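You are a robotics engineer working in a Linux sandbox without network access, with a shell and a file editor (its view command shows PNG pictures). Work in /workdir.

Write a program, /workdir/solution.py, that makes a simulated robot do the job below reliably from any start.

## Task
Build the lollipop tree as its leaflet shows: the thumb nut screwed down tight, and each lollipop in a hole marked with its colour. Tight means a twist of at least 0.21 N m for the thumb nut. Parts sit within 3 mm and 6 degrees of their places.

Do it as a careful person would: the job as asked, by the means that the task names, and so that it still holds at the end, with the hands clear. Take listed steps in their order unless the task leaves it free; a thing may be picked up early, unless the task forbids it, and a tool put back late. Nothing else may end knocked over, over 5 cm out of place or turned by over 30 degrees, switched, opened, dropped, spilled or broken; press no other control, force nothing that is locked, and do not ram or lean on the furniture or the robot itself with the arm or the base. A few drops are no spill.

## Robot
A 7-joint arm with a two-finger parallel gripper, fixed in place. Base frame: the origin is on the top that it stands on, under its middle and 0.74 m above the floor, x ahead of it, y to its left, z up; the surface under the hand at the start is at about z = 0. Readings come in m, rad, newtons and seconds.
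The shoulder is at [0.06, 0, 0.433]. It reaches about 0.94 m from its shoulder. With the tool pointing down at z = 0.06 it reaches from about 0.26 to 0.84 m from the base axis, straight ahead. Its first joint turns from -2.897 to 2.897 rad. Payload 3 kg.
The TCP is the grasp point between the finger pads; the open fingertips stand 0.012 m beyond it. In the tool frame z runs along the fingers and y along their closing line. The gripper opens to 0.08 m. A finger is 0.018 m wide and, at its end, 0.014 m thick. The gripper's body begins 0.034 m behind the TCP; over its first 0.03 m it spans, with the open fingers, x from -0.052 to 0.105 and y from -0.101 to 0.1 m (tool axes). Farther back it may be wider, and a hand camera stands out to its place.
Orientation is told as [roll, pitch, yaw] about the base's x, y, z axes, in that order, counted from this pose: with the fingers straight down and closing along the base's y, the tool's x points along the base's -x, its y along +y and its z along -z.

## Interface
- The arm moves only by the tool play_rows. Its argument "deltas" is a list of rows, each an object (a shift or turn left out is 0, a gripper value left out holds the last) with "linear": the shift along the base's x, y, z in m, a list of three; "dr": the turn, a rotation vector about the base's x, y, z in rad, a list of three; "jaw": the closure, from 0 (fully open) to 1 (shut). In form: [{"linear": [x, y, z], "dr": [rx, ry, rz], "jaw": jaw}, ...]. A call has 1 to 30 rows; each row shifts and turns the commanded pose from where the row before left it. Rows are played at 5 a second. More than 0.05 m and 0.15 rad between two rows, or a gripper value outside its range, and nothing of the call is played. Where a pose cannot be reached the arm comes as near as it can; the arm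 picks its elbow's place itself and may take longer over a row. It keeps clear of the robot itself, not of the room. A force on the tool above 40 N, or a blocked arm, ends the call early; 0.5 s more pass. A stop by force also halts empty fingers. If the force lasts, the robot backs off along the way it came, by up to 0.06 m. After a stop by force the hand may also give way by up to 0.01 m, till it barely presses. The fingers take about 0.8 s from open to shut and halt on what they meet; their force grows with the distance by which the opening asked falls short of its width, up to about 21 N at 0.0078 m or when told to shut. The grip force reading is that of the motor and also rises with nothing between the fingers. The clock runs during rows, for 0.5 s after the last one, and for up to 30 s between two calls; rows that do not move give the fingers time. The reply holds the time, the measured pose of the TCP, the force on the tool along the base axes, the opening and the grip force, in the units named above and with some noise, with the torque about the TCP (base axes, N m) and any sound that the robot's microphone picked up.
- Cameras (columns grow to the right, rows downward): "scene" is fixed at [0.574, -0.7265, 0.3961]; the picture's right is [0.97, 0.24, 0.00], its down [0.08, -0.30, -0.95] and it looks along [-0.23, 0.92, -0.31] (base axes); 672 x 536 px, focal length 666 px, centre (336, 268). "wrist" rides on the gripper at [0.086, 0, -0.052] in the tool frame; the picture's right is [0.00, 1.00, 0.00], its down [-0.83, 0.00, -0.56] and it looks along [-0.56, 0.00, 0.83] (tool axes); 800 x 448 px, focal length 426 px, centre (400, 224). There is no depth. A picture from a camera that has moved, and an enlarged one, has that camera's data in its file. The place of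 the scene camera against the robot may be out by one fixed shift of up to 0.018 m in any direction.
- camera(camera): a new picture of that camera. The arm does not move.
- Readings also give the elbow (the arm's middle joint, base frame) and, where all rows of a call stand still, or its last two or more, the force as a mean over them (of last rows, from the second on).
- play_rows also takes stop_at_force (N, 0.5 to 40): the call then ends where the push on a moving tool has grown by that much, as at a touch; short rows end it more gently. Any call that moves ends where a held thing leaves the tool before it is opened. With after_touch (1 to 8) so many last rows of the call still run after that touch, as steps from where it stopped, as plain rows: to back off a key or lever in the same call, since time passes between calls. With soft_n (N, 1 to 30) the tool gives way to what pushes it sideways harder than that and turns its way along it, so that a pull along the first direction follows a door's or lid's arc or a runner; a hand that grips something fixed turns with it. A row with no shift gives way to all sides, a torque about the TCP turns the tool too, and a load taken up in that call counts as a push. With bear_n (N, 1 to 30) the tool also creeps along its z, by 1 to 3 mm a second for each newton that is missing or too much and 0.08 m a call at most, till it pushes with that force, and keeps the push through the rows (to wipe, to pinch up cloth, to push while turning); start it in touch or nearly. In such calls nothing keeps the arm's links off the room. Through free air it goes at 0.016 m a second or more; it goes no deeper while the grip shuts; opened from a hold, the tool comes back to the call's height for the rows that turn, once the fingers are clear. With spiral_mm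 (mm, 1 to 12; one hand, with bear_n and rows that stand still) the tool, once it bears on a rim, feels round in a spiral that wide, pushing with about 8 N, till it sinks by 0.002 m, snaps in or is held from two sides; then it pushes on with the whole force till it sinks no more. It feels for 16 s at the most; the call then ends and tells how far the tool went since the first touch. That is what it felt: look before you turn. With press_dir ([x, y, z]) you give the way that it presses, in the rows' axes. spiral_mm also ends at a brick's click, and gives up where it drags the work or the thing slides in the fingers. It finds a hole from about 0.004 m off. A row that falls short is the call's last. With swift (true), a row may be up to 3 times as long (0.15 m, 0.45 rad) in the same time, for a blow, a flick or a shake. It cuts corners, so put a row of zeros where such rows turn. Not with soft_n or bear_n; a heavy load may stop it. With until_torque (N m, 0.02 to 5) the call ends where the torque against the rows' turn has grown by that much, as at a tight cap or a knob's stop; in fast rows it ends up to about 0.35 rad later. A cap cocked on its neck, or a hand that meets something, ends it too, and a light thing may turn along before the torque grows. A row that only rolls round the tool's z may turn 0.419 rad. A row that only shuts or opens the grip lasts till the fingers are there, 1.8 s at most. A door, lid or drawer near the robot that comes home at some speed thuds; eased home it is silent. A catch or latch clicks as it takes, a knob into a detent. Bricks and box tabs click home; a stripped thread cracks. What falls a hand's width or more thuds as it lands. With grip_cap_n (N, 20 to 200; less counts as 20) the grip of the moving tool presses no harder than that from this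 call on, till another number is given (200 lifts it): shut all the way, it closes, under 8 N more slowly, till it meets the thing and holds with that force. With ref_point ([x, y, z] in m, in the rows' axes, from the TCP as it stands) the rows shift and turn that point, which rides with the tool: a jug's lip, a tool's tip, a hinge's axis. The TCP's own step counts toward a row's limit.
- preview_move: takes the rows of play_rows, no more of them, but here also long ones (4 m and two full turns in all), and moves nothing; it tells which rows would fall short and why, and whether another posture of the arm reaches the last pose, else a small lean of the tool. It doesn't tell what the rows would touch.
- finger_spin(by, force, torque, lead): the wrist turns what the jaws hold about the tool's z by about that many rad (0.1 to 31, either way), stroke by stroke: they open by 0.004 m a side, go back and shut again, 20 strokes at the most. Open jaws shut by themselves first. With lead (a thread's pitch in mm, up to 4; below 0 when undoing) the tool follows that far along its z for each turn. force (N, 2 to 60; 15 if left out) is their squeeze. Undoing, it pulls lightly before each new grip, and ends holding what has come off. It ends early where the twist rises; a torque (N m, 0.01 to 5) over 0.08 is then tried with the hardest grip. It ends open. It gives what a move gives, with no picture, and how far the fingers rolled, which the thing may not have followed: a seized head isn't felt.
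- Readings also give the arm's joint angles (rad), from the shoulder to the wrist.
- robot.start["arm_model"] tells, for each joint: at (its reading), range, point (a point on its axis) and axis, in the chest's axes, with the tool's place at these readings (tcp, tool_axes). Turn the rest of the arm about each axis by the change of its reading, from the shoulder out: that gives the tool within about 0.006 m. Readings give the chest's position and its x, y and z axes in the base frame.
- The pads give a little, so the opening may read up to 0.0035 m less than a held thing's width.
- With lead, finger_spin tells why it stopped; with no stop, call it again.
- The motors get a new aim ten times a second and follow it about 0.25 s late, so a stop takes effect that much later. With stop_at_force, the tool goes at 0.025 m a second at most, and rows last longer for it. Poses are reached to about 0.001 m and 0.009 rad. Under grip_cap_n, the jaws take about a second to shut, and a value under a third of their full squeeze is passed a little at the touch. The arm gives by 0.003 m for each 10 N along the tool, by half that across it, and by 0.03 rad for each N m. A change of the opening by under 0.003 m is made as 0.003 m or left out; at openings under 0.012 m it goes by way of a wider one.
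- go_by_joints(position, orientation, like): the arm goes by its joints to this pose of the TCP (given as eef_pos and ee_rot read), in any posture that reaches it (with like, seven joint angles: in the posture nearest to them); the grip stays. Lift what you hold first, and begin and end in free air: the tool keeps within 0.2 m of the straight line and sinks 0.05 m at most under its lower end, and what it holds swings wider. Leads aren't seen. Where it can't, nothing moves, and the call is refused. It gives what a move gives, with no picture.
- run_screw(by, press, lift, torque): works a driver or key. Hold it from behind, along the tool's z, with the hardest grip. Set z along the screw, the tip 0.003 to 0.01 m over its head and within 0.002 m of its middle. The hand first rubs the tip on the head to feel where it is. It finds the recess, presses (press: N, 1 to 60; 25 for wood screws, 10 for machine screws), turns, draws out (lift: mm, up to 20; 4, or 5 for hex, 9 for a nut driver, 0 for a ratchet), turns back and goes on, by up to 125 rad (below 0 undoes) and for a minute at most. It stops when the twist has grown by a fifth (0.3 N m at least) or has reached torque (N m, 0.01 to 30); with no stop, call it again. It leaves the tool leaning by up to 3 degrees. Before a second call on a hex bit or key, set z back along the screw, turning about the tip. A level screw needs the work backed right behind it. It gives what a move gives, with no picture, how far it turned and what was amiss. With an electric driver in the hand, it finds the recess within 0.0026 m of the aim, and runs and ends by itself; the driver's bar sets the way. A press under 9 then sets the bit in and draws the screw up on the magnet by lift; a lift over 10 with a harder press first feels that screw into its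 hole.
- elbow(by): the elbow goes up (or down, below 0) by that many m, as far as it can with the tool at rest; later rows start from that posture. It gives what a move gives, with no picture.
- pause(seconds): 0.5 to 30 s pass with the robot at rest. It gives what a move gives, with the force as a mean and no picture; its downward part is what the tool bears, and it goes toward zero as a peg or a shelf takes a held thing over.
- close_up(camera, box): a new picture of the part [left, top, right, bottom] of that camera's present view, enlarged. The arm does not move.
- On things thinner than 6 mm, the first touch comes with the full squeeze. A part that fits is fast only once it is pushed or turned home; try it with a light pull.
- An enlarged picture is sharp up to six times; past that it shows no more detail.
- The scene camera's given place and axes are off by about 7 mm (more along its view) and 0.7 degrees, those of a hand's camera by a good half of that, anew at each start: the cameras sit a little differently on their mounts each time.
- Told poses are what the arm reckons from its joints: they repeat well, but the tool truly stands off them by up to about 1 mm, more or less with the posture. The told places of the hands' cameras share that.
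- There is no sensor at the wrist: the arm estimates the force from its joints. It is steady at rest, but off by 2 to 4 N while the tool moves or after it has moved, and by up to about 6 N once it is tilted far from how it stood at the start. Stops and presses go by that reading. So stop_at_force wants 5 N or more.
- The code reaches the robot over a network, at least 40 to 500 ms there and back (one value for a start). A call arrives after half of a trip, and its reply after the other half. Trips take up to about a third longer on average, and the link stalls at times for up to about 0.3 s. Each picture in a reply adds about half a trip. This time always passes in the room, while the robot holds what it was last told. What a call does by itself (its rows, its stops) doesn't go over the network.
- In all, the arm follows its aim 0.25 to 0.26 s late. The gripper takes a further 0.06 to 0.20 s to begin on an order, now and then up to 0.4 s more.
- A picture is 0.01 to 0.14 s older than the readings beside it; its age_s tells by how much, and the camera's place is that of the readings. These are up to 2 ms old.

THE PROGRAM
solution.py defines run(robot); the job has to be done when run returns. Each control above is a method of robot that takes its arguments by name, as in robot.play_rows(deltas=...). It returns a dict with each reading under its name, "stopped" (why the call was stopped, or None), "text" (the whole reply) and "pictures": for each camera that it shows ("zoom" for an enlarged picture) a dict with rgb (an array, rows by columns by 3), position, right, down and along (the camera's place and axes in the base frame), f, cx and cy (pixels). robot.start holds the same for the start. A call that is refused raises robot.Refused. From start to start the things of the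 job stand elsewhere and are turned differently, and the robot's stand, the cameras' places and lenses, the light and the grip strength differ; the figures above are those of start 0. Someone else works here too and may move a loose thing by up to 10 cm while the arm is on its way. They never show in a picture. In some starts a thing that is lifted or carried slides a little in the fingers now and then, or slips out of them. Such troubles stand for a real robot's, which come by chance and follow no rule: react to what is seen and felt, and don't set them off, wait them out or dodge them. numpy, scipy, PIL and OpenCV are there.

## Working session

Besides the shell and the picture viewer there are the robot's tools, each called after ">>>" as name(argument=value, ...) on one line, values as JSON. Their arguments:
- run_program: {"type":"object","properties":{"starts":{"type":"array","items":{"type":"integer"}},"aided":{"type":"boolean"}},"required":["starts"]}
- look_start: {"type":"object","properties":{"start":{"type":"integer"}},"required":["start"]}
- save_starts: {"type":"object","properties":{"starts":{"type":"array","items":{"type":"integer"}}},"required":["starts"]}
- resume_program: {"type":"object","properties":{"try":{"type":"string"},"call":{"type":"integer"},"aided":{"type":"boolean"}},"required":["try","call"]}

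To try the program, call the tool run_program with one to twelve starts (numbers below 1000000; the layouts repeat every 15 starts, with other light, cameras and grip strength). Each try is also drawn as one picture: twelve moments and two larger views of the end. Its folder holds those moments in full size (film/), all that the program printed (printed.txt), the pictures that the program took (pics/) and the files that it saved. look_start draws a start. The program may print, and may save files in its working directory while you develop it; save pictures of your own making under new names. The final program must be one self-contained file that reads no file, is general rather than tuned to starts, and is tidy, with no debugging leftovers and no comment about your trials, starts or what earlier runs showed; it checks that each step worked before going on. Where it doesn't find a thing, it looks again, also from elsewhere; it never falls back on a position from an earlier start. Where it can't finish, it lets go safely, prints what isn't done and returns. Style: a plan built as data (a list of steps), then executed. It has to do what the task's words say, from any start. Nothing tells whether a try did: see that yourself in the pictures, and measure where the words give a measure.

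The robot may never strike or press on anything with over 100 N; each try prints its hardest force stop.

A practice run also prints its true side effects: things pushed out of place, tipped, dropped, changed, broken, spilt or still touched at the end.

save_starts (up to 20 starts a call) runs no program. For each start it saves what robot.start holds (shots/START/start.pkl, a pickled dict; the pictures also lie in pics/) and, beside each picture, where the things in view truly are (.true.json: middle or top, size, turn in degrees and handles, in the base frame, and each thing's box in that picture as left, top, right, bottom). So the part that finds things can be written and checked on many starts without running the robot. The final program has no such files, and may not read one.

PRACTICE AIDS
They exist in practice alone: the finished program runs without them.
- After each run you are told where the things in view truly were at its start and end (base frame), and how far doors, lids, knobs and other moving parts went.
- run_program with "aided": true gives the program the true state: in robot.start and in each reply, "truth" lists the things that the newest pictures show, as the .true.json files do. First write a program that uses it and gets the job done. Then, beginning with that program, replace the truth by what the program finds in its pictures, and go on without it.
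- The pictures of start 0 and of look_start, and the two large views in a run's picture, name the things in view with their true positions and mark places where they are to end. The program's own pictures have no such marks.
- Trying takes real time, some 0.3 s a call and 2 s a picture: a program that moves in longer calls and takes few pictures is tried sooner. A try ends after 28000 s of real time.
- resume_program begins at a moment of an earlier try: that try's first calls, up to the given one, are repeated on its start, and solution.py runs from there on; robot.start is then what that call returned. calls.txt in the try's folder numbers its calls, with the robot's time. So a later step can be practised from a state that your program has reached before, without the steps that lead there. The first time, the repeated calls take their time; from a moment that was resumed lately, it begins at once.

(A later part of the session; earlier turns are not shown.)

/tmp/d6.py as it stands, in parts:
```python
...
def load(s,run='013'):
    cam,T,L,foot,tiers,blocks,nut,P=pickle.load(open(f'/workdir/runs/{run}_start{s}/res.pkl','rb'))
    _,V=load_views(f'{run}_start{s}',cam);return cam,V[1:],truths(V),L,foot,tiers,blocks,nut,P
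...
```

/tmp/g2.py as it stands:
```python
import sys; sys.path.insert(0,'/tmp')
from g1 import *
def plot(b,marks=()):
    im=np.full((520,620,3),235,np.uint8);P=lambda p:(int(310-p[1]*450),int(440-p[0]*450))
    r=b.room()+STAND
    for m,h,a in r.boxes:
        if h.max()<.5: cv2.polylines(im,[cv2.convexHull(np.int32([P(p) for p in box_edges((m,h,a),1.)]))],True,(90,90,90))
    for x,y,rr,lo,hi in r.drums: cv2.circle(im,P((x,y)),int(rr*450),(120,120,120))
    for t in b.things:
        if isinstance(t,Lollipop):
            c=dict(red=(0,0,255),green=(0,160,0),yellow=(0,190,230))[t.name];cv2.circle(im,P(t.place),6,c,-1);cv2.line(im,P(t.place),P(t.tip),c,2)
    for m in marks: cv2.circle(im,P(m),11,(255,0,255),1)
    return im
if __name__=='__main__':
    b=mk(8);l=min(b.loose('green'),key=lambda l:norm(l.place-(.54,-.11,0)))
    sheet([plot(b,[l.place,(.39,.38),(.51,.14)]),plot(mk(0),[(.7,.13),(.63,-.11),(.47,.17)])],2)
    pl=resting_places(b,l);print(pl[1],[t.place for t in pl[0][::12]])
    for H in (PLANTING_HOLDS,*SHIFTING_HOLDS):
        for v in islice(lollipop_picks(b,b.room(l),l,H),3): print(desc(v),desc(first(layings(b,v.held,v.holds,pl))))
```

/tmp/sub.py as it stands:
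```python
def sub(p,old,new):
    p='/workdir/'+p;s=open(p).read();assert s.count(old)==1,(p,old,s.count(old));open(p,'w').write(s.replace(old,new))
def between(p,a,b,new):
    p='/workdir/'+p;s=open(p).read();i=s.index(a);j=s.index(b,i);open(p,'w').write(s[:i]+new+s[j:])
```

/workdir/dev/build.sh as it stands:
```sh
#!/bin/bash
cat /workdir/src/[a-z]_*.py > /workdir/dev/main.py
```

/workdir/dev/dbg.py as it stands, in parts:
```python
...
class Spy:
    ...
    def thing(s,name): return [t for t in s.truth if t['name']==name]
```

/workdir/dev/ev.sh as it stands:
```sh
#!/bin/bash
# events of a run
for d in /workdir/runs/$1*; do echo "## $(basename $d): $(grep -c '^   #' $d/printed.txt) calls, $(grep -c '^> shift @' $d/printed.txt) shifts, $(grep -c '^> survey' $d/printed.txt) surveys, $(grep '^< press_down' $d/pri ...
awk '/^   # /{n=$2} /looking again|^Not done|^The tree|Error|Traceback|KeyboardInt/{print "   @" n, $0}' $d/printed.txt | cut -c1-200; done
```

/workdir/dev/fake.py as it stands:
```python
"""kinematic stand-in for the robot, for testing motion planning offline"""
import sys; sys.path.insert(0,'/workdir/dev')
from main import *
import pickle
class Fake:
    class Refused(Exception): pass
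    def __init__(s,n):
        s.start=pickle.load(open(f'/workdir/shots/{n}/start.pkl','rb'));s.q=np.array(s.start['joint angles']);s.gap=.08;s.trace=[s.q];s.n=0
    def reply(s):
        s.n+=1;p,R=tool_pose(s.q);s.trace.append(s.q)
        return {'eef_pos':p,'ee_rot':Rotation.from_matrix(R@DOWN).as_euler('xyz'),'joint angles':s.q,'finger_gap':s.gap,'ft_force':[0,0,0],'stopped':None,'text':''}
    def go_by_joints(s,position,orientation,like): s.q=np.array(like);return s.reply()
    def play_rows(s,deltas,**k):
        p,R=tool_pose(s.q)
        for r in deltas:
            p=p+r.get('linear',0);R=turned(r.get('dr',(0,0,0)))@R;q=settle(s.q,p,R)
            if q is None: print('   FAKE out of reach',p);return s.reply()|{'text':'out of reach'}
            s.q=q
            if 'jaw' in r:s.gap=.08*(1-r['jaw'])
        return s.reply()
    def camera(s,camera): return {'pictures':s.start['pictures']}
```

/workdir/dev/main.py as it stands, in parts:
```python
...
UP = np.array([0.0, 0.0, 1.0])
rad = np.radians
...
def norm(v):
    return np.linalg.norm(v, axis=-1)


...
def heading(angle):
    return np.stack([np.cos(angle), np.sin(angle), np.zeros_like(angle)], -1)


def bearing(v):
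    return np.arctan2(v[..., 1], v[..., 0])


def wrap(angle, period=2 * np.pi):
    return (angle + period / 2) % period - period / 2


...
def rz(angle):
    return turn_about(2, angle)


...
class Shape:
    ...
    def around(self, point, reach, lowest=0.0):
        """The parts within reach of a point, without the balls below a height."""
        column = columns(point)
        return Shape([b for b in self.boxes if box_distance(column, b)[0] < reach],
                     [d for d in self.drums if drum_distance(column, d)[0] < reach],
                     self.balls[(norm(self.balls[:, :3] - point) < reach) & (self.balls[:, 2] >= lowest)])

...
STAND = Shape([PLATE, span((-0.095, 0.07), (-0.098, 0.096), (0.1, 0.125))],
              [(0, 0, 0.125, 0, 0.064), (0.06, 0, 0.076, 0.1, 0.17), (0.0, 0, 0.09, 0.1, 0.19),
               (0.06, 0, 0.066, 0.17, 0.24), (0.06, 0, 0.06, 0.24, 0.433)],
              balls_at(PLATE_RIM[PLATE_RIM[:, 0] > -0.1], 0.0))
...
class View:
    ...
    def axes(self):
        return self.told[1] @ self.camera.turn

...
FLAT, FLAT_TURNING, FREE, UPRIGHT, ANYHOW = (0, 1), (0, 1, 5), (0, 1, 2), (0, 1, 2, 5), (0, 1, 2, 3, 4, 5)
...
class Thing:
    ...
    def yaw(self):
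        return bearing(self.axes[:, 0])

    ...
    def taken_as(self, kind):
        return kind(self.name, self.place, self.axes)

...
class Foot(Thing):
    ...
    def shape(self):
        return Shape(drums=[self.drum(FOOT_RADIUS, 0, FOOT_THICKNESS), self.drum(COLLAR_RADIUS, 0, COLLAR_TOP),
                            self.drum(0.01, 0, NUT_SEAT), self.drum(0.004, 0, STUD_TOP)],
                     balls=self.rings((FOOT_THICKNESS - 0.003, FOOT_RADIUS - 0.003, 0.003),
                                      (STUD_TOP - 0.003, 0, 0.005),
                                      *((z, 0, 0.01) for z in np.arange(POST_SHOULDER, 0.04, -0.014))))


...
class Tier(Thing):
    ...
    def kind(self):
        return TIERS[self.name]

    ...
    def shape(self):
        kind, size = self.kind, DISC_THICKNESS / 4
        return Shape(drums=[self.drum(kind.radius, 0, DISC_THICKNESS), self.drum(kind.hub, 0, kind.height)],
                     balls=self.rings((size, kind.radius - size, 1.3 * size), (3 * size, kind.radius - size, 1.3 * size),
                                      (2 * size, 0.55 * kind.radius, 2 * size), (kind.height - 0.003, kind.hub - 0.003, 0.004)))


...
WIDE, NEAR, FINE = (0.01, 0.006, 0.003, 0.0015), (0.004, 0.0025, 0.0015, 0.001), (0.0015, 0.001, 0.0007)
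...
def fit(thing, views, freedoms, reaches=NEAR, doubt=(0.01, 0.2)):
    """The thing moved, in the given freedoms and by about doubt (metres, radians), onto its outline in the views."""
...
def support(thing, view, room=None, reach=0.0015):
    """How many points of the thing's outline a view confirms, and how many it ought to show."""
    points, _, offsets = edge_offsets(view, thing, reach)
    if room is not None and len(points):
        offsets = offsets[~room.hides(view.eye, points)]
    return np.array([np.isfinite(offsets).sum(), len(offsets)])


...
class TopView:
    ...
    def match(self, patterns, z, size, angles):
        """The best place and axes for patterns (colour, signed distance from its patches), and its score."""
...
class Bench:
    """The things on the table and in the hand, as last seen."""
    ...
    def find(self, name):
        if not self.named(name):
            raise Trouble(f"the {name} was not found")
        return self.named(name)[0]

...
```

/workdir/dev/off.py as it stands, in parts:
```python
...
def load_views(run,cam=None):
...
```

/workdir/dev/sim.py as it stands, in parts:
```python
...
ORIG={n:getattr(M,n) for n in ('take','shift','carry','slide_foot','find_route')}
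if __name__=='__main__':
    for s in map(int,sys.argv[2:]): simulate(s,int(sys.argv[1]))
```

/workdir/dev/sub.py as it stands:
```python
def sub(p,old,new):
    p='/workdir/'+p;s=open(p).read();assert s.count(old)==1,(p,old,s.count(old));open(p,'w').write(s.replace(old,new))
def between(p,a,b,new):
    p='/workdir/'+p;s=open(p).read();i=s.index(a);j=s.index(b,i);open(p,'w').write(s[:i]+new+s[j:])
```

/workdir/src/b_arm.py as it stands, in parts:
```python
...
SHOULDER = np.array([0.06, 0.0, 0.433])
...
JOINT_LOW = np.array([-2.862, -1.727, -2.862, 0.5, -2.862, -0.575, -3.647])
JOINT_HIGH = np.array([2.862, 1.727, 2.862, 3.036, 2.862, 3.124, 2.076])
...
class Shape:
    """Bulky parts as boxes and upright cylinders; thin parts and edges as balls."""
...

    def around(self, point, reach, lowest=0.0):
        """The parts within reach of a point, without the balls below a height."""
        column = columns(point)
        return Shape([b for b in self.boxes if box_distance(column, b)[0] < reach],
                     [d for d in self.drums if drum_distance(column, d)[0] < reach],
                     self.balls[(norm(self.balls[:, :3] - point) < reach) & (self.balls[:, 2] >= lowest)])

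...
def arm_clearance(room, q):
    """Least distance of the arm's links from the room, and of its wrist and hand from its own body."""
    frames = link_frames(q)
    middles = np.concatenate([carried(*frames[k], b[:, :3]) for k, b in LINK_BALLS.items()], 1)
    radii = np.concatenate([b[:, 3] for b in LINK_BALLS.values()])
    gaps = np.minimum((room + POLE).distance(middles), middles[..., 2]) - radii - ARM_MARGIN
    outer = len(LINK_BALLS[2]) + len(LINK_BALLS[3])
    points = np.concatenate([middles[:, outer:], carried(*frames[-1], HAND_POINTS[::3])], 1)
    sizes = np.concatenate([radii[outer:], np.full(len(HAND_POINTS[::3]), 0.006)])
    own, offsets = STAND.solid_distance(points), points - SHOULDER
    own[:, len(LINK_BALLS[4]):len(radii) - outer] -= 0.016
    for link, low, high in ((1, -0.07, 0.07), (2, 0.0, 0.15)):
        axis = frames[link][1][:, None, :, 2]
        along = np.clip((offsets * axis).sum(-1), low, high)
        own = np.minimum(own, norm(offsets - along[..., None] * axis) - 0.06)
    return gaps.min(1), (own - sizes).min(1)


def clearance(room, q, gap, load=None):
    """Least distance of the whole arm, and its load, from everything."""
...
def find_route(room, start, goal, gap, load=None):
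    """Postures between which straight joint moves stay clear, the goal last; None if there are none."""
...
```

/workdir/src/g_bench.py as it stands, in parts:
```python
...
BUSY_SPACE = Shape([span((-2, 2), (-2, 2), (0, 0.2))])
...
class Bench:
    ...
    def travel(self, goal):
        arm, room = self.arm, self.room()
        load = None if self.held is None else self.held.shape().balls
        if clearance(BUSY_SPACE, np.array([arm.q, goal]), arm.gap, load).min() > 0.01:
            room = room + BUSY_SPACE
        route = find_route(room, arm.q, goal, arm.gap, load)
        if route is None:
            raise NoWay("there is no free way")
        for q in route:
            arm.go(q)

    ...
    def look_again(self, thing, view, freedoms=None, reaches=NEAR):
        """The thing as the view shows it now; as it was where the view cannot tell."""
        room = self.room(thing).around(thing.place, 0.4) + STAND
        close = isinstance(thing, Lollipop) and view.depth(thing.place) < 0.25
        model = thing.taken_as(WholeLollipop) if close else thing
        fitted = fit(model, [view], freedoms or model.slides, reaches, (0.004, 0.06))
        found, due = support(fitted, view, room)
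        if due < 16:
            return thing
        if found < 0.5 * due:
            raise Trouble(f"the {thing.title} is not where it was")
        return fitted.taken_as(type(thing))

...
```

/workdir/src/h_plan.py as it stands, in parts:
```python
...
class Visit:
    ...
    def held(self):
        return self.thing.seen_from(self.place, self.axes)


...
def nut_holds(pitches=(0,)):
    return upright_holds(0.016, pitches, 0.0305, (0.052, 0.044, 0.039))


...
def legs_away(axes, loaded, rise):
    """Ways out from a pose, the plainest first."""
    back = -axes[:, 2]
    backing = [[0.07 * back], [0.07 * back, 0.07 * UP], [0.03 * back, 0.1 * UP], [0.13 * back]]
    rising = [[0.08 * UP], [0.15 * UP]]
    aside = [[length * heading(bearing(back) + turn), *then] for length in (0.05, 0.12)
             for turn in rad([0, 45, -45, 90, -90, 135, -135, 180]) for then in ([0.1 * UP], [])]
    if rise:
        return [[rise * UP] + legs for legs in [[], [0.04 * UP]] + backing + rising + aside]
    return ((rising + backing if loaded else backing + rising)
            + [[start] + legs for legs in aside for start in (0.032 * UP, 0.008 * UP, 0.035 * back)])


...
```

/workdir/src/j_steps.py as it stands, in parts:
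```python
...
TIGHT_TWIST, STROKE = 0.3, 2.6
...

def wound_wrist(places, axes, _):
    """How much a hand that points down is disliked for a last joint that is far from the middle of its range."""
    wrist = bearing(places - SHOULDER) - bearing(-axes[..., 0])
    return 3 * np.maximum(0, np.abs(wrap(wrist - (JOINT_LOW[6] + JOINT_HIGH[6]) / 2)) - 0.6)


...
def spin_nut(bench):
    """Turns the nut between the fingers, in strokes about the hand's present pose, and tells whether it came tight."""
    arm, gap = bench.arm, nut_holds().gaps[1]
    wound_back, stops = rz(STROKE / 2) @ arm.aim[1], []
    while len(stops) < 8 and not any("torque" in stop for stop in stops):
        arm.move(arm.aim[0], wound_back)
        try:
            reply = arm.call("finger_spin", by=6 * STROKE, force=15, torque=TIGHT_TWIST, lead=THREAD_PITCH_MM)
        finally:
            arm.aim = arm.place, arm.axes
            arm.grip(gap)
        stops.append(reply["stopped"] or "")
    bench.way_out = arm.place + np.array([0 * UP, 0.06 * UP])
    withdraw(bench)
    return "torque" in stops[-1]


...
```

```bash
cd /workdir/dev; ./ev.sh 021; grep -n "finger_spin" ../runs/021_start30/printed.txt | cut -c1-420; grep -n "stopped on its way" -B12 ../runs/021_start30/printed.txt | cut -c1-220
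```

```text
## 021_start30: 551 calls, 9 shifts, 4 surveys, 7 misses
   @99 the foot within reach: the arm was stopped on its way; looking again
   @181 the thumb nut tight: the large tier is not where it was; looking again
   @551 The tree is built.
## 021_start32: 669 calls, 7 shifts, 7 surveys, 8 misses
   @163 the thumb nut tight: the large tier is not where it was; looking again
   @224 green lollipop 2 in its hole: the small tier is not where it was; looking again
   @455 yellow lollipop 2 in its hole: the large tier is not where it was; looking again
   @493 yellow lollipop 2 in its hole: the large tier is not where it was; looking again
   @532 yellow lollipop 2 in its hole: the large tier is not where it was; looking again
   @669 The tree is built.
## 021_start33: 523 calls, 8 shifts, 4 surveys, 1 misses
   @63 the foot within reach: the hand met something on its way in; looking again
   @182 the thumb nut tight: the large tier is not where it was; looking again
   @523 The tree is built.
## 021_start39: 539 calls, 6 shifts, 4 surveys, 5 misses
   @117 the large tier on the post: the hand was stopped on its way out; looking again
   @209 the thumb nut tight: the large tier is not where it was; looking again
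   @539 The tree is built.
358:   # 170 finger_spin {'by': 15.600000000000001, 'force': 15, 'torque': 0.3, 'lead': 1.25} t393 [0.3472 0.2077 0.169 ] F [0.  0.5 1.4] g 0.0479 fingers rolled: 15.603 | strokes: 6
362:   # 174 finger_spin {'by': 15.600000000000001, 'force': 15, 'torque': 0.3, 'lead': 1.25} t459 [0.347  0.2079 0.1658] F [ 1.6 -0.1  1.5] g 0.0472 fingers rolled: 15.603 | strokes: 6
366:   # 178 finger_spin {'by': 15.600000000000001, 'force': 15, 'torque': 0.3, 'lead': 1.25} t521 [0.3466 0.208  0.1628] F [0.1 0.  0.5] g 0.0472 fingers rolled: 11.502 | strokes: 6 | stopped: the twist at the wrist rose to the torque asked for
423:   # 203 finger_spin {'by': 15.600000000000001, 'force': 15, 'torque': 0.3, 'lead': 1.25} t572 [0.3467 0.2076 0.1612] F [-0.1  0.2  0.8] g 0.0472 fingers rolled: 0.017 | strokes: 2 | stopped: the twist at the wrist rose to the torque asked for
191-> find_post @94 foot [0.273  0.1735 0.    ] yaw-44.9 tilt0.0
192-< find_post post [0.2729 0.1732 0.    ] yaw45.1 tilt0.0 0.0s
193-> better_site @94
194-< better_site foot [0.3529 0.1732 0.    ] yaw45.1 tilt0.0 11.7s
195-> slide_foot @94 foot [0.3529 0.1732 0.    ] yaw45.1 tilt0.0
196-> take @94 foot [0.2729 0.1732 0.    ] c0.9 gap40 a180 f0 off[  0   0 128] legs2/1
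197-> approach @94 foot [0.2729 0.1732 0.    ] c0.9 gap40 a180 f0 off[  0   0 128] legs2/1
198-   # 95 play_rows {'rows': 1, 'jaw': 0.5} t201 [0.2581 0.214  0.2393] F [-0.8  0.4  0.5] g 0.0418 
199-   # 96 go_by_joints {} t203 [0.2504 0.3214 0.2212] F [-0.6  0.6 -0.1] g 0.0418 
200-   # 97 go_by_joints {} t205 [0.3349 0.3565 0.2193] F [0.  1.3 0.5] g 0.0418 
201-   # 98 go_by_joints {} t207 [0.3808 0.2829 0.1879] F [ 1.   0.7 -0.3] g 0.0418 
202-   # 99 go_by_joints {} t209 [0.3387 0.2288 0.1656] F [3.5 3.1 0.5] g 0.0418 stopped: the force on the tool passed its limit at 40 N (the readings are from after the stop); the commanded pose is now the measured one
203:the foot within reach: the arm was stopped on its way; looking again
```

```bash
cd /workdir/dev; cat g2.py; grep -n "follow_tree" ../runs/021_start32/printed.txt | head -20; tail -30 ../runs/021_start32/printed.txt | cut -c1-150
```

```text
import sys; sys.path.insert(0,'/workdir/dev')
from off import *
from fake import Fake
from sim import desc
np.set_printoptions(precision=3,suppress=True,linewidth=220)
def mk(s,fail=False):
    n=s;s%=15
    b=Bench(Fake(s));b.camera,b.leaflet,b.things=pickle.load(open(f'/workdir/dev/bench{s}.pkl','rb'));b.surveys=1
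    for t in b.things:
        if isinstance(t,Lollipop): t.axes=t.pointing(t.stick).axes
    if fail: b.things,b.arm.q,_=pickle.load(open(f'/tmp/fail{n}.pkl','rb'))
    return b
def plot(b,marks=(),title=''):
    im=np.full((440,620,3),235,np.uint8);P=lambda p:(int(310-p[1]*420),int(390-p[0]*420))
    r=b.room()+STAND
    for m,h,a in r.boxes:
        cv2.polylines(im,[cv2.convexHull(np.int32([P(p) for p in box_edges((m,h,a),1.)]))],True,(90,90,90) if h.max()<.5 else (200,170,170))
    for x,y,rr,lo,hi in r.drums: cv2.circle(im,P((x,y)),int(rr*420),(120,120,120))
    for t in b.things:
        if isinstance(t,Lollipop):
            c=dict(red=(0,0,255),green=(0,160,0),yellow=(0,190,230))[t.name];cv2.circle(im,P(t.place),5,c,-1);cv2.line(im,P(t.place),P(t.tip),c,2)
    for m in marks: cv2.circle(im,P(m),11,(255,0,255),1)
    cv2.putText(im,str(title),(5,20),0,.7,(0,0,0),2)
    return im
249:> follow_tree @122 large tier [ 0.3036 -0.2835  0.035 ] yaw-17.1 tilt0.0
252:< follow_tree large tier [ 0.3036 -0.2832  0.0357] yaw-16.9 tilt0.0 0.0s
282:> follow_tree @138 small tier [ 0.3036 -0.2832  0.095 ] yaw-16.9 tilt0.0
285:< follow_tree small tier [ 0.3037 -0.2833  0.0957] yaw-17.9 tilt0.0 0.0s
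304:> follow_tree @148 small tier [ 0.3037 -0.2833  0.095 ] yaw-17.9 tilt0.0
307:< follow_tree small tier [ 0.3036 -0.2834  0.0957] yaw-17.8 tilt0.0 0.0s
327:> follow_tree @163 large tier [ 0.3036 -0.2834  0.035 ] yaw-17.8 tilt0.0
385:> follow_tree @189 large tier [ 0.3021 -0.2826  0.035 ] yaw-65.1 tilt0.0
388:< follow_tree large tier [ 0.301  -0.283   0.0356] yaw-66.3 tilt0.0 0.0s
389:> follow_tree @189 small tier [ 0.3011 -0.2832  0.095 ] yaw-67.2 tilt0.0
392:< follow_tree small tier [ 0.3011 -0.2833  0.0956] yaw-67.1 tilt0.0 0.0s
426:> follow_tree @204 small tier [ 0.3011 -0.2833  0.095 ] yaw-67.1 tilt0.0
429:< follow_tree small tier [ 0.3005 -0.283   0.0955] yaw-67.2 tilt0.0 0.0s
473:> follow_tree @224 small tier [ 0.3005 -0.283   0.095 ] yaw-67.2 tilt0.0
556:> follow_tree @263 small tier [ 0.3018 -0.283   0.095 ] yaw-66.3 tilt0.0
559:< follow_tree small tier [ 0.3022 -0.283   0.0953] yaw-67.1 tilt0.0 0.0s
607:> follow_tree @287 small tier [ 0.3022 -0.283   0.095 ] yaw-67.1 tilt0.0
610:< follow_tree small tier [ 0.3009 -0.2837  0.0953] yaw-67.1 tilt0.0 0.0s
654:> follow_tree @307 small tier [ 0.3009 -0.2837  0.095 ] yaw-67.1 tilt0.0
657:< follow_tree small tier [ 0.3011 -0.2834  0.0952] yaw-67.1 tilt0.0 0.0s
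   # 661 camera
   # 662 go_by_joints {} t1374 [ 0.3115 -0.1189  0.3237] F [ 0.3 -2.5  0. ] g 0.0419 
   # 663 go_by_joints {} t1376 [0.2902 0.123  0.3009] F [-0.2 -4.1 -0.8] g 0.0419 
   # 664 camera
   # 665 go_by_joints {} t1378 [0.4166 0.1219 0.3484] F [-1.3 -1.5 -1.6] g 0.0419 
   # 666 camera
   # 667 go_by_joints {} t1381 [ 0.421  -0.122   0.3862] F [ 1.8  0.8 -1.7] g 0.0419 
   # 668 go_by_joints {} t1383 [ 0.301  -0.3252  0.4487] F [ 5.1  0.6 -0.3] g 0.0419 
   # 669 camera
< survey  6.1s
      foot [ 0.3019 -0.283   0.    ] yaw-66.3 tilt0.0
      large tier [ 0.3019 -0.283   0.035 ] yaw-66.3 tilt0.0
      small tier [ 0.3019 -0.283   0.095 ] yaw-66.3 tilt0.0
      wide block [ 0.3261 -0.4707  0.    ] yaw-90.1 tilt0.0
      long block [ 0.3932 -0.0099  0.    ] yaw-89.3 tilt0.0
      red [ 0.3297 -0.3569  0.119 ]>[ 0.038  0.042 -0.998]
      yellow [ 0.3766 -0.3146  0.119 ]>[-0.036  0.045 -0.998]
      red [ 0.3743 -0.249   0.119 ]>[-0.024 -0.038 -0.999]
      yellow [ 0.3311 -0.2066  0.119 ]>[-0.015 -0.057 -0.998]
      red [ 0.2707 -0.2164  0.119 ]>[ 0.003  0.048 -0.999]
      yellow [ 0.2256 -0.255   0.119 ]>[ 0.056  0.    -0.998]
      red [ 0.2287 -0.3159  0.119 ]>[ 0.033  0.024 -0.999]
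      yellow [ 0.2755 -0.3583  0.119 ]>[-0.019  0.045 -0.999]
      green [ 0.341  -0.2994  0.179 ]>[-0.046  0.032 -0.998]
      green [ 0.3184 -0.2438  0.179 ]>[-0.033 -0.047 -0.998]
      green [ 0.2629 -0.2698  0.179 ]>[ 0.044  0.008 -0.999]
      green [ 0.2869 -0.3225  0.179 ]>[ 0.015  0.051 -0.999]
      nut [ 0.3019 -0.283   0.1456] yaw0.0 tilt0.0
> abandon @669
The tree is built.
```

```bash
cd /workdir/dev; ./build.sh; cat > g3.py <<'EOF'
import sys; sys.path.insert(0,'/workdir/dev')
from off import *
import re
from fake import Fake
def cases(run):
    S=pickle.load(open(f'/workdir/runs/{run}/states.pkl','rb'))
    cam=pickle.loads(S[-1][2])['camera'];bal=cam.balance
    cam,V=load_views(run,cam);cam.balance=bal;V={v.n:v for v in V}
    for l in open(f'/workdir/runs/{run}/printed.txt'):
        m=re.match(r'> follow_tree @(\d+) (\w+ tier) \[(.*)\] yaw(\S+)',l)
        if m:
            n=int(m[1]);st=[x for x in S if x[0]<=n][-1]
            if 'lollipop' not in st[1] or n not in V: continue
            b=Bench(Fake(0));d=pickle.loads(st[2]);d.pop('aim');d.pop('level');vars(b).update(d)
            t=b.find(m[2]);yield n,b,t,V[n]
if __name__=='__main__':
  for run in sys.argv[1:]:
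    print(run);out=[]
    for n,b,t,v in cases(run):
        room=b.room(t).around(t.place,.4)+STAND
        a=fit(t,[v],UPRIGHT,WIDE[1:],(.004,.06));g=fit(t.taken_as(GlossyTier),[v],UPRIGHT,WIDE[1:],(.004,.06))
        c=fit(a.taken_as(GlossyTier),[v],UPRIGHT,FINE,(.002,.03))
        row=[]
        for x in (a,g,c):
            s=support(x.taken_as(Tier),v,room);s2=support(x.taken_as(GlossyTier),v,room)
            row.append((*((x.place-(0,0,t.kind.seat))*1e3),np.degrees(x.yaw),s[0]/s[1],s2[0]/s2[1]))
        out.append(row);print(n,t.name[:5],*[np.array(r).round(2) for r in row])
    out=np.array(out);print('sd',out.std(0)[:,:4].round(2).tolist(),'mean z',out.mean(0)[:,2].round(2))
EOF
export OMP_NUM_THREADS=1 OPENBLAS_NUM_THREADS=1; python g3.py 021_start32 021_start30; python g3.py 021_start33 021_start39 | grep -E "^sd|^021"
```

```text
021_start32
189 large [ 301.03 -283.      0.57  -66.34    0.97    0.99] [ 300.97 -283.02    0.81  -66.33    0.97    0.99] [ 301.03 -283.03    0.65  -66.35    0.97    0.99]
189 small [ 301.07 -283.26    0.56  -67.09    1.      1.  ] [ 301.   -283.3     0.66  -67.09    0.99    0.99] [ 301.06 -283.25    0.58  -67.08    0.99    0.99]
204 small [ 300.5  -282.97    0.5   -67.17    0.88    0.88] [ 300.61 -283.      0.48  -67.17    0.88    0.88] [ 300.64 -282.99    0.48  -67.14    0.88    0.88]
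263 small [ 302.16 -283.04    0.29  -67.12    0.83    0.86] [ 301.97 -283.12    0.09  -67.07    0.83    0.86] [ 302.01 -283.04    0.19  -67.1     0.83    0.86]
287 small [ 300.86 -283.75    0.32  -67.1     0.97    0.97] [ 300.94 -283.66    0.27  -67.06    0.97    0.97] [ 300.87 -283.75    0.32  -67.09    0.97    0.97]
307 small [ 301.11 -283.41    0.15  -67.14    0.89    0.92] [ 301.   -283.48    0.09  -67.04    0.87    0.9 ] [ 301.09 -283.48    0.12  -67.07    0.87    0.9 ]
329 large [ 301.5  -282.48    0.23  -66.47    0.81    0.87] [ 301.47 -282.5     0.26  -66.42    0.81    0.87] [ 301.4  -282.5     0.28  -66.4     0.81    0.87]
350 large [ 300.21 -282.89    0.2   -66.39    0.86    0.95] [ 300.21 -282.9     0.23  -66.36    0.86    0.95] [ 300.23 -282.91    0.22  -66.36    0.86    0.95]
370 large [ 301.45 -283.31   -0.14  -66.78    0.51    0.83] [ 300.91 -283.36   -0.18  -66.57    0.49    0.83] [ 301.04 -283.3    -0.16  -66.58    0.49    0.83]
415 large [ 300.76 -283.47    0.63  -66.36    0.81    0.85] [ 300.6  -283.33    0.56  -66.28    0.82    0.85] [ 300.63 -283.31    0.55  -66.31    0.82    0.85]
434 large [ 300.38 -283.07    0.68  -66.35    0.79    0.85] [ 300.41 -283.09    0.74  -66.39    0.8     0.85] [ 300.47 -283.12    0.68  -66.37    0.8     0.85]
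571 large [ 301.56 -282.78    0.31  -66.42    0.64    0.88] [ 301.62 -282.97    0.22  -66.44    0.65    0.88] [ 301.52 -282.92    0.24  -66.43    0.65    0.88]
594 large [ 300.38 -283.66    0.3   -66.3     0.82    0.88] [ 300.41 -283.34    0.19  -66.28    0.84    0.87] [ 300.38 -283.4     0.19  -66.28    0.84    0.87]
644 large [ 300.97 -283.19    0.21  -66.34    0.79    0.83] [ 300.88 -283.19    0.2   -66.32    0.79    0.83] [ 300.88 -283.18    0.19  -66.34    0.79    0.83]
sd [[0.53, 0.33, 0.21, 0.36], [0.47, 0.28, 0.27, 0.35], [0.46, 0.29, 0.23, 0.35]] mean z [0.34 0.33 0.32]
021_start30
206 large [347.05 207.42  -0.06  11.45   0.98   0.99] [347.11 207.29   0.19  11.45   0.98   1.  ] [347.1  207.36   0.05  11.44   0.98   0.99]
206 small [347.07 207.23   0.15  11.53   0.99   1.  ] [347.06 207.21   0.02  11.54   0.99   1.  ] [347.05 207.23   0.08  11.53   0.99   1.  ]
222 small [346.43 206.88   0.32  11.56   0.9    0.9 ] [346.41 206.78   0.37  11.56   0.9    0.9 ] [346.39 206.81   0.35  11.62   0.9    0.9 ]
244 small [346.25 207.7   -0.11  11.38   0.76   0.86] [345.92 207.87   0.02  11.46   0.76   0.86] [345.94 207.92   0.04  11.46   0.76   0.87]
289 small [346.8  207.45  -0.47  11.62   0.91   0.91] [346.79 207.48  -0.47  11.58   0.91   0.91] [346.77 207.47  -0.47  11.62   0.91   0.91]
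323 small [347.13 207.92  -0.01  11.57   0.89   0.89] [346.82 207.65  -0.25  11.53   0.89   0.91] [346.89 207.75  -0.17  11.55   0.89   0.91]
343 large [345.69 208.08   0.57  11.32   0.81   0.83] [345.5  208.13   0.65  11.28   0.81   0.83] [345.45 208.13   0.65  11.29   0.81   0.83]
366 large [346.89 207.22   0.07  11.42   0.87   0.88] [346.88 207.14   0.1   11.44   0.87   0.88] [346.85 207.15   0.09  11.44   0.87   0.88]
391 large [346.78 207.51   0.11  11.3    0.67   0.82] [346.4  207.63   0.15  11.23   0.67   0.82] [346.45 207.58   0.11  11.24   0.67   0.82]
428 large [347.09 207.52  -0.27  11.33   0.83   0.85] [346.99 207.44  -0.34  11.41   0.83   0.85] [347.08 207.47  -0.28  11.39   0.83   0.85]
449 large [346.58 206.87   0.17  11.39   0.81   0.85] [346.61 206.95   0.15  11.4    0.81   0.85] [346.61 207.01   0.1   11.39   0.81   0.86]
472 large [346.1  208.03   0.29  11.24   0.79   0.83] [346.07 207.84   0.15  11.25   0.8    0.83] [345.95 207.93   0.2   11.27   0.81   0.83]
494 large [346.9  207.34  -0.53  11.37   0.84   0.87] [346.88 207.3   -0.52  11.39   0.84   0.88] [346.93 207.28  -0.51  11.41   0.84   0.87]
526 large [346.56 207.93  -0.12  11.22   0.71   0.77] [346.51 207.9   -0.16  11.27   0.71   0.78] [346.45 207.88  -0.19  11.29   0.71   0.78]
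sd [[0.41, 0.38, 0.29, 0.12], [0.45, 0.37, 0.31, 0.11], [0.48, 0.37, 0.3, 0.12]] mean z [0.01 0.   0.  ]
021_start33
sd [[0.34, 0.32, 0.17, 0.05], [0.31, 0.27, 0.17, 0.04], [0.31, 0.24, 0.18, 0.04]] mean z [0.16 0.13 0.12]
021_start39
sd [[0.34, 0.53, 0.28, 0.15], [0.38, 0.53, 0.28, 0.16], [0.38, 0.55, 0.26, 0.15]] mean z [0.9  0.83 0.83]
```

```bash
cd /workdir/dev; cat > /tmp/e.py <<'EOF'
from sub import *
sub('src/g_bench.py','''        fitted = fit(model, [view], freedoms or model.slides, reaches, (0.004, 0.06))
        found, due = support(fitted, view, room)
''','''        freedoms = freedoms or model.slides
        fitted = fit(model, [view], freedoms, reaches, (0.004, 0.06))
        found, due = support(fitted, view, room)
        if isinstance(thing, Tier) and found > 0.2 * due:
            fitted = fit(fitted.taken_as(GlossyTier), [view], freedoms, FINE, (0.002, 0.03))
            found, due = support(fitted, view, room)
''')
sub('src/g_bench.py','''        arm, room = self.arm, self.room()
        load = None if self.held is None else self.held.shape().balls
        if clearance(BUSY_SPACE, np.array([arm.q, goal]), arm.gap, load).min() > 0.01:
            room = room + BUSY_SPACE
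        route = find_route(room, arm.q, goal, arm.gap, load)
        if route is None:
''','''        """Goes to a posture; as far as the ends allow, it keeps out of where things could have been moved to."""
        arm, room, ends = self.arm, self.room(), np.array([self.arm.q, goal])
        load = None if self.held is None else self.held.shape().balls
        berths = [BUSY_SPACE] + [thing.shape().widened(margin) for thing in self.things
                                 if isinstance(thing, (Foot, Tier)) for margin in (0.1, 0.05)]
        berths = [berth for berth in berths if clearance(berth, ends, arm.gap, load).min() > 0.005]
        route = (berths and find_route(sum(berths, room), *ends, arm.gap, load)) or find_route(room, *ends, arm.gap, load)
        if route is None:
''')
sub('src/b_arm.py','''    def around(self, point, reach, lowest=0.0):''','''    def widened(self, margin):
        """Where its cylinders can be after a shift over the table."""
        return Shape(drums=[np.add(drum, (0, 0, margin, 0, 0)) for drum in self.drums])

    def around(self, point, reach, lowest=0.0):''')
sub('src/b_arm.py','norm(offsets - along[..., None] * axis) - 0.06)','norm(offsets - along[..., None] * axis) - 0.074)')
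sub('src/h_plan.py','''    aside = [[length * heading(bearing(back) + turn), *then] for length in (0.05, 0.12)
             for turn in rad([0, 45, -45, 90, -90, 135, -135, 180]) for then in ([0.1 * UP], [])]
''','''    aside = [[length * heading(bearing(back) + turn), *then] for then in ([0.1 * UP], []) for length in (0.05, 0.12)
             for turn in rad([0, 45, -45, 90, -90, 135, -135, 180])]
''')
sub('src/j_steps.py','''def wound_wrist(places, axes, _):
    """How much a hand that points down is disliked for a last joint that is far from the middle of its range."""
    wrist = bearing(places - SHOULDER) - bearing(-axes[..., 0])
    return 3 * np.maximum(0, np.abs(wrap(wrist - (JOINT_LOW[6] + JOINT_HIGH[6]) / 2)) - 0.6)
''','''def wound_wrist(places, axes, _):
    """How much a hand that points down is disliked for a last joint that is not wound back for a stroke."""
    wrist = bearing(places - SHOULDER) - bearing(-axes[..., 0])
    return 3 * np.maximum(0, np.abs(wrap(wrist - (JOINT_LOW[6] + JOINT_HIGH[6] - STROKE) / 2)) - 0.4)
''')
sub('src/j_steps.py','''    """Turns the nut between the fingers, in strokes about the hand's present pose, and tells whether it came tight."""
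    arm, gap = bench.arm, nut_holds().gaps[1]
    wound_back, stops = rz(STROKE / 2) @ arm.aim[1], []
''','''    """Turns the nut between the fingers, in strokes from the hand's present pose, and tells whether it came tight."""
    arm, gap = bench.arm, nut_holds().gaps[1]
    wound_back, stops = arm.aim[1], []
''')
EOF
python /tmp/e.py; ./build.sh; ./at.sh 021_start30 160 182 260; python - <<'EOF'
import pickle,numpy as np
L=pickle.load(open('/workdir/runs/021_start30/log.pkl','rb'))
for i in list(range(165,182))+list(range(199,206)):
    r=L[i][2]
    if isinstance(r,dict) and 'joint angles' in r: print(i,L[i][0],np.round(r['joint angles'],2),r.get('moment'))
print(L[178][2]['text'])
EOF
```

```text
   # 160 go_by_joints {} t318 [0.0119 0.5073 0.086 ] F [0.5 1.3 1.8] g 0.0518 
   # 161 camera
> look_again @161 nut [0.0125 0.5071 0.    ] yaw0.0 tilt0.0
< look_again nut [0.0123 0.5063 0.    ] yaw0.0 tilt0.0 0.0s
   # 162  {saf: 8, 'rows': 3} t321 [0.0124 0.5059 0.017 ] F [ 0.2 -0.8  1.2] g 0.0518 
< approach nut [0.0123 0.5063 0.    ] yaw0.0 tilt0.0 0.3s
   # 163  {'rows': 1, 'jaw': 1.0} t323 [0.0126 0.5059 0.017 ] F [ 0.2 -0.7  1. ] g 0.0302 
   # 164  {'rows': 5} t324 [0.0126 0.5058 0.0974] F [-0.1 -0.2  0.3] g 0.0302 
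> carry @164
   # 165 go_by_joints {} t327 [0.3464 0.2088 0.2036] F [0.3 0.4 0.1] g 0.0302 
< carry nut [0.347  0.2084 0.145 ] c0.8 gap52 a180 f0 off[-1  0 16] legs1/1 0.1s
   # 166 camera
> follow_tree @166 small tier [0.347  0.2084 0.095 ] yaw45.1 tilt0.0
> look_again @166 small tier [0.347  0.2084 0.095 ] yaw45.1 tilt0.0
< look_again small tier [0.3474 0.208  0.0954] yaw45.2 tilt0.0 0.0s
< follow_tree small tier [0.3474 0.208  0.0954] yaw45.2 tilt0.0 0.0s
   # 167  {saf: 8, 'rows': 1} t329 [0.3467 0.2082 0.1812] F [1.7 0.5 1.4] g 0.0302 
> press_down @167 [0.3473 0.2075 0.1612] 0.002
   # 168  {saf: 6, 'rows': 13} t331 [0.3466 0.2072 0.1697] F [ 1.7 -2.9  1.6] g 0.0302 stopped in row 8: touch
< press_down 0.0077 0.0s
> spin_nut @168
   # 169  {'rows': 14} t334 [0.3462 0.2081 0.1687] F [-0.6 -0.1 -3.4] g 0.0306 
   # 170 finger_spin {'by': 15.600000000000001, 'force': 15, 'torque': 0.3, 'lead': 1.25} t393 [0.3472 0.2077 0.169 ] F [0.  0.5 1.4] g 0.0479 fingers rolled: 15.603 | strokes: 6
   # 171  {'rows': 1, 'jaw': 0.45} t394 [0.3471 0.2077 0.1689] F [0.  0.6 1.5] g 0.0439 
   # 172  {'rows': 30} t401 [0.3471 0.208  0.1686] F [-0.3  1.8  1.1] g 0.0439 
   # 173  {'rows': 1} t402 [0.3471 0.2081 0.1686] F [-0.5  0.4  0.5] g 0.0439 
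   # 174 finger_spin {'by': 15.600000000000001, 'force': 15, 'torque': 0.3, 'lead': 1.25} t459 [0.347  0.2079 0.1658] F [ 1.6 -0.1  1.5] g 0.0472 fingers rolled: 15.603 | strokes: 6
   # 175  {'rows': 1, 'jaw': 0.45} t460 [0.3469 0.2079 0.1657] F [ 1.6 -0.2  1.5] g 0.0443 
   # 176  {'rows': 30} t467 [0.3466 0.2084 0.1655] F [-1.  -0.2  0.7] g 0.0443 
   # 177  {'rows': 1} t468 [0.3466 0.2084 0.1655] F [-0.7 -1.7  0.1] g 0.0443 
   # 178 finger_spin {'by': 15.600000000000001, 'force': 15, 'torque': 0.3, 'lead': 1.25} t521 [0.3466 0.208  0.1628] F [0.1 0.  0.5] g 0.0472 fingers rolled: 11.502 | strokes: 6 | stopped: the twist at the wrist rose to the torque asked for
   # 179  {'rows': 1, 'jaw': 0.45} t522 [0.3466 0.208  0.1628] F [ 0.  -0.1  0.4] g 0.0443 
   # 180  {'rows': 4} t524 [0.3466 0.2073 0.2229] F [-0.3  0.5  0.6] g 0.0443 
< spin_nut True 0.1s
   # 181 camera
> follow_tree @181 large tier [0.3474 0.208  0.035 ] yaw45.2 tilt0.0
> look_again @181 large tier [0.3474 0.208  0.035 ] yaw45.2 tilt0.0
the thumb nut tight: the large tier is not where it was; looking again
===== the parts found @181
> abandon @181
> survey @181
   # 182 go_by_joints {} t526 [0.3426 0.2602 0.3482] F [1.4 0.2 0.6] g 0.0443 
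165 go_by_joints [ 0.69 -0.03 -0.06  2.87  0.    0.31 -0.77] [0.06, 0.22, 0.14]
167 play_rows [ 0.69  0.06 -0.06  2.86  0.02  0.23 -0.78] [0.17, 0.36, 0.16]
168 play_rows [ 0.68  0.1  -0.05  2.85  0.03  0.19 -0.79] [0.13, 0.32, 0.13]
169 play_rows [ 0.46  0.11  0.15  2.85 -0.09  0.18 -1.98] [0.12, 0.07, -0.35]
170 finger_spin [ 1.1   0.12 -0.41  2.84  0.28  0.21  0.75] [0.0, -0.02, 0.01]
171 play_rows [ 1.1   0.12 -0.41  2.84  0.28  0.21  0.75] [-0.02, -0.02, 0.01]
172 play_rows [ 0.56  0.11  0.06  2.85 -0.05  0.18 -1.94] [-0.12, -0.04, 0.12]
173 play_rows [ 0.54  0.11  0.08  2.85 -0.06  0.18 -2.03] [0.16, 0.12, -0.08]
174 finger_spin [ 0.93  0.12 -0.25  2.85  0.2   0.18  0.83] [0.05, 0.19, 0.19]
175 play_rows [ 0.93  0.12 -0.25  2.85  0.2   0.18  0.83] [0.07, 0.18, 0.2]
176 play_rows [ 0.34  0.13  0.24  2.85 -0.18  0.17 -1.84] [0.09, -0.15, 0.17]
177 play_rows [ 0.32  0.13  0.26  2.85 -0.2   0.17 -1.93] [0.22, 0.08, 0.17]
178 finger_spin [ 0.76  0.13 -0.11  2.85  0.1   0.16 -0.96] [0.02, 0.02, -0.14]
179 play_rows [ 0.76  0.13 -0.11  2.85  0.1   0.16 -0.96] [0.03, 0.02, -0.14]
180 play_rows [ 0.76 -0.11 -0.15  2.88 -0.04  0.38 -0.86] [0.03, 0.05, -0.13]
199 go_by_joints [ 0.68 -0.14 -0.06  2.87 -0.01  0.41 -0.24] [-0.08, 0.1, 0.1]
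201 play_rows [ 0.68  0.13 -0.04  2.85  0.04  0.16 -0.28] [0.01, 0.06, 0.23]
202 play_rows [ 0.39  0.14  0.19  2.85 -0.16  0.16 -1.44] [-0.06, 0.34, -0.22]
203 finger_spin [ 0.42  0.14  0.17  2.85 -0.15  0.16 -1.3 ] [-0.01, 0.06, 0.15]
204 play_rows [ 0.42  0.14  0.17  2.85 -0.15  0.16 -1.3 ] [0.02, 0.05, 0.15]
205 play_rows [ 0.39 -0.11  0.25  2.88  0.08  0.37 -1.45] [0.01, 0.06, 0.0]
clock: 520.8
eef_pos: [0.3466, 0.208, 0.1628]
ee_rot: [-0.002, -0.002, 1.511]
ft_force: [0.1, 0.0, 0.5]
mean force: [-0.05, 0.06, 0.5]
moment: [0.02, 0.02, -0.14]
finger_gap: 0.0472
grip_force: 0.1
joint angles: [0.763, 0.133, -0.11, 2.848, 0.098, 0.159, -0.955]
elbow: [0.1551, 0.0782, 0.735]
chest position: [0.0001, -0.0001, 0.433]
chest axes: [[1.0, 0.0, 0.0], [0.0, 1.0, 0.0], [0.0, 0.0, 1.0]]
stops so far: 1, the hardest at 40 N
fingers rolled: 11.502
strokes: 6
stopped: the twist at the wrist rose to the torque asked for
```

```bash
cd /workdir; sed -n 172,182p runs/021_start30/calls.txt | cut -c1-200; cat > solution.py <<'EOF'
import numpy as np
def run(robot):
    def pic():
        r=robot.camera(camera='wrist')
        for t in r['truth']:
            if any(k in t['name'] for k in ('nut','tier','foot','base','post')): print('     ',{k:v for k,v in t.items() if k not in ('box','size')})
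    pic()
    for k,tq in enumerate((0.08,0.12,0.16,0.2,0.25,0.3,0.3,0.35,0.4,0.5)):
        r=robot.finger_spin(by=15.6 if k==0 else 1.0,force=15,torque=tq,lead=1.25)
        print(tq,r['text'].split('stops so far')[-1].replace('\n',' | '),r['moment'],r['ee_rot'],r['joint angles'][6])
        pic()
EOF
```

```text
172 400.8 s play_rows
173 401.6 s play_rows
174 458.7 s finger_spin
175 460.0 s play_rows
176 466.8 s play_rows
177 467.6 s play_rows
178 520.8 s finger_spin
179 522.2 s play_rows
180 523.6 s play_rows
181 523.7 s camera
182 525.6 s go_by_joints
```

>>> resume_program(try="021_start30", call=177, aided=true)

```text
start 30: the program ran to its end; ended at 638 s after 21 calls; force stops 1, the hardest at 40 N; side effects: none; picture: runs/022_start30/film.png
truly, at the start (base frame, m): lollipop tree foot middle [0.272, 0.173, 0.079], turned -45.0 degrees; large tier middle [0.064, 0.315, 0.03], turned -45.0 degrees; small tier middle [0.203, -0.059, 0.025], turned -157.0 degrees; red lollipop middle [0.632, -0.08, 0.008], turned 28.0 degrees; yellow lollipop middle [0.344, 0.286, 0.008], turned -159.0 degrees; red lollipop middle [0.345, -0.156, 0.008], turned -81.0 degrees; yellow lollipop middle [0.51, -0.15, 0.008], turned 44.0 degrees; red lollipop middle [0.394, 0.211, 0.008], turned 43.0 degrees; yellow lollipop middle [0.489, 0.144, 0.008], turned 15.0 degrees; red lollipop middle [0.177, 0.521, 0.008], turned -8.0 degrees; yellow lollipop middle [0.349, -0.064, 0.008], turned 78.0 degrees; green lollipop middle [0.677, 0.106, 0.008], turned -80.0 degrees; green lollipop middle [0.442, -0.105, 0.008], turned -7.0 degrees; green lollipop middle [0.56, 0.087, 0.008], turned 175.0 degrees; green lollipop middle [0.484, 0.208, 0.011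], turned -75.0 degrees; thumb nut middle [0.262, 0.029, 0.013], turned 29.0 degrees
truly, at the end (base frame, m): lollipop tree foot middle [0.346, 0.207, 0.079], turned 6.0 degrees; large tier middle [0.346, 0.207, 0.065], turned 6.0 degrees; small tier middle [0.346, 0.207, 0.12], turned -174.0 degrees; red lollipop middle [0.632, -0.08, 0.008], turned 28.0 degrees; red lollipop middle [0.345, -0.156, 0.008], turned -81.0 degrees; yellow lollipop middle [0.51, -0.15, 0.008], turned 44.0 degrees; red lollipop middle [0.383, -0.289, 0.008], turned -2.0 degrees; yellow lollipop middle [0.33, -0.237, 0.008], turned -88.0 degrees; red lollipop middle [0.177, 0.521, 0.008], turned -8.0 degrees; yellow lollipop middle [0.349, -0.064, 0.008], turned 78.0 degrees; green lollipop middle [0.677, 0.106, 0.008], turned -80.0 degrees; green lollipop middle [0.442, -0.105, 0.008], turned -7.0 degrees; green lollipop middle [0.56, 0.087, 0.008], turned 175.0 degrees; thumb nut middle [0.346, 0.207, 0.158], turned -3.0 degrees; lollipop tree leaflet middle [0.487, 0.388, 0.133], turned -45.0 degrees; wide lollipop block middle [0.491, 0.039, 0.014], turned -45.0 degrees
 14.0, 'tilt': 0, 'foot_top_z': [0.145, 0.17]}
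0.3 : 1, the hardest at 40 N | fingers rolled: 0.017 | strokes: 2 | stopped: the twist at the wrist rose to the torque asked for [0.25, 0.22, -0.01] [-0.002, -0.007, 0.379] 0.082
      {'name': 'lollipop tree foot', 'centre': [0.347, 0.207, 0.079], 'yaw': 12.0, 'tilt': 0, 'foot_top_z': [0.0, 0.158]}
      {'name': 'large tier', 'centre': [0.347, 0.208, 0.065], 'yaw': 11.0, 'tilt': 0, 'foot_top_z': [0.035, 0.095]}
      {'name': 'small tier', 'centre': [0.346, 0.208, 0.12], 'yaw': -169.0, 'tilt': 0, 'foot_top_z': [0.095, 0.145]}
      {'name': 'thumb nut', 'centre': [0.347, 0.207, 0.158], 'yaw': 8.0, 'tilt': 0, 'foot_top_z': [0.145, 0.17]}
0.35 : 1, the hardest at 40 N | fingers rolled: 0.017 | strokes: 2 | stopped: the twist at the wrist rose to the torque asked for [0.36, -0.02, -0.02] [0.0, -0.003, 0.356] 0.099
      {'name': 'lollipop tree foot', 'centre': [0.346, 0.207, 0.079], 'yaw': 12.0, 'tilt': 0, 'foot_top_z': [0.0, 0.158]}
      {'name': 'large tier', 'centre': [0.346, 0.207, 0.065], 'yaw': 12.0, 'tilt': 0, 'foot_top_z': [0.035, 0.095]}
      {'name': 'small tier', 'centre': [0.346, 0.207, 0.12], 'yaw': -168.0, 'tilt': 0, 'foot_top_z': [0.095, 0.145]}
      {'name': 'thumb nut', 'centre': [0.346, 0.207, 0.158], 'yaw': 6.0, 'tilt': 0, 'foot_top_z': [0.145, 0.17]}
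0.4 : 1, the hardest at 40 N | fingers rolled: 0.977 | strokes: 2 [-0.07, 0.23, 0.14] [0.0, -0.002, -0.625] 1.131
      {'name': 'lollipop tree foot', 'centre': [0.346, 0.207, 0.079], 'yaw': 7.0, 'tilt': 0, 'foot_top_z': [0.0, 0.158]}
      {'name': 'large tier', 'centre': [0.346, 0.207, 0.065], 'yaw': 7.0, 'tilt': 0, 'foot_top_z': [0.035, 0.095]}
      {'name': 'small tier', 'centre': [0.345, 0.207, 0.12], 'yaw': -173.0, 'tilt': 0, 'foot_top_z': [0.095, 0.145]}
      {'name': 'thumb nut', 'centre': [0.346, 0.207, 0.158], 'yaw': -1.0, 'tilt': 0, 'foot_top_z': [0.145, 0.17]}
0.5 : 1, the hardest at 40 N | fingers rolled: 0.995 | strokes: 1 [0.16, 0.21, 0.07] [0.0, 0.002, -1.632] 2.061
      {'name': 'lollipop tree foot', 'centre': [0.346, 0.207, 0.079], 'yaw': 6.0, 'tilt': 0, 'foot_top_z': [0.0, 0.158]}
      {'name': 'large tier', 'centre': [0.346, 0.207, 0.065], 'yaw': 6.0, 'tilt': 0, 'foot_top_z': [0.035, 0.095]}
      {'name': 'small tier', 'centre': [0.346, 0.207, 0.12], 'yaw': -174.0, 'tilt': 0, 'foot_top_z': [0.095, 0.145]}
      {'name': 'thumb nut', 'centre': [0.346, 0.207, 0.158], 'yaw': -3.0, 'tilt': 0, 'foot_top_z': [0.145, 0.17]}
```

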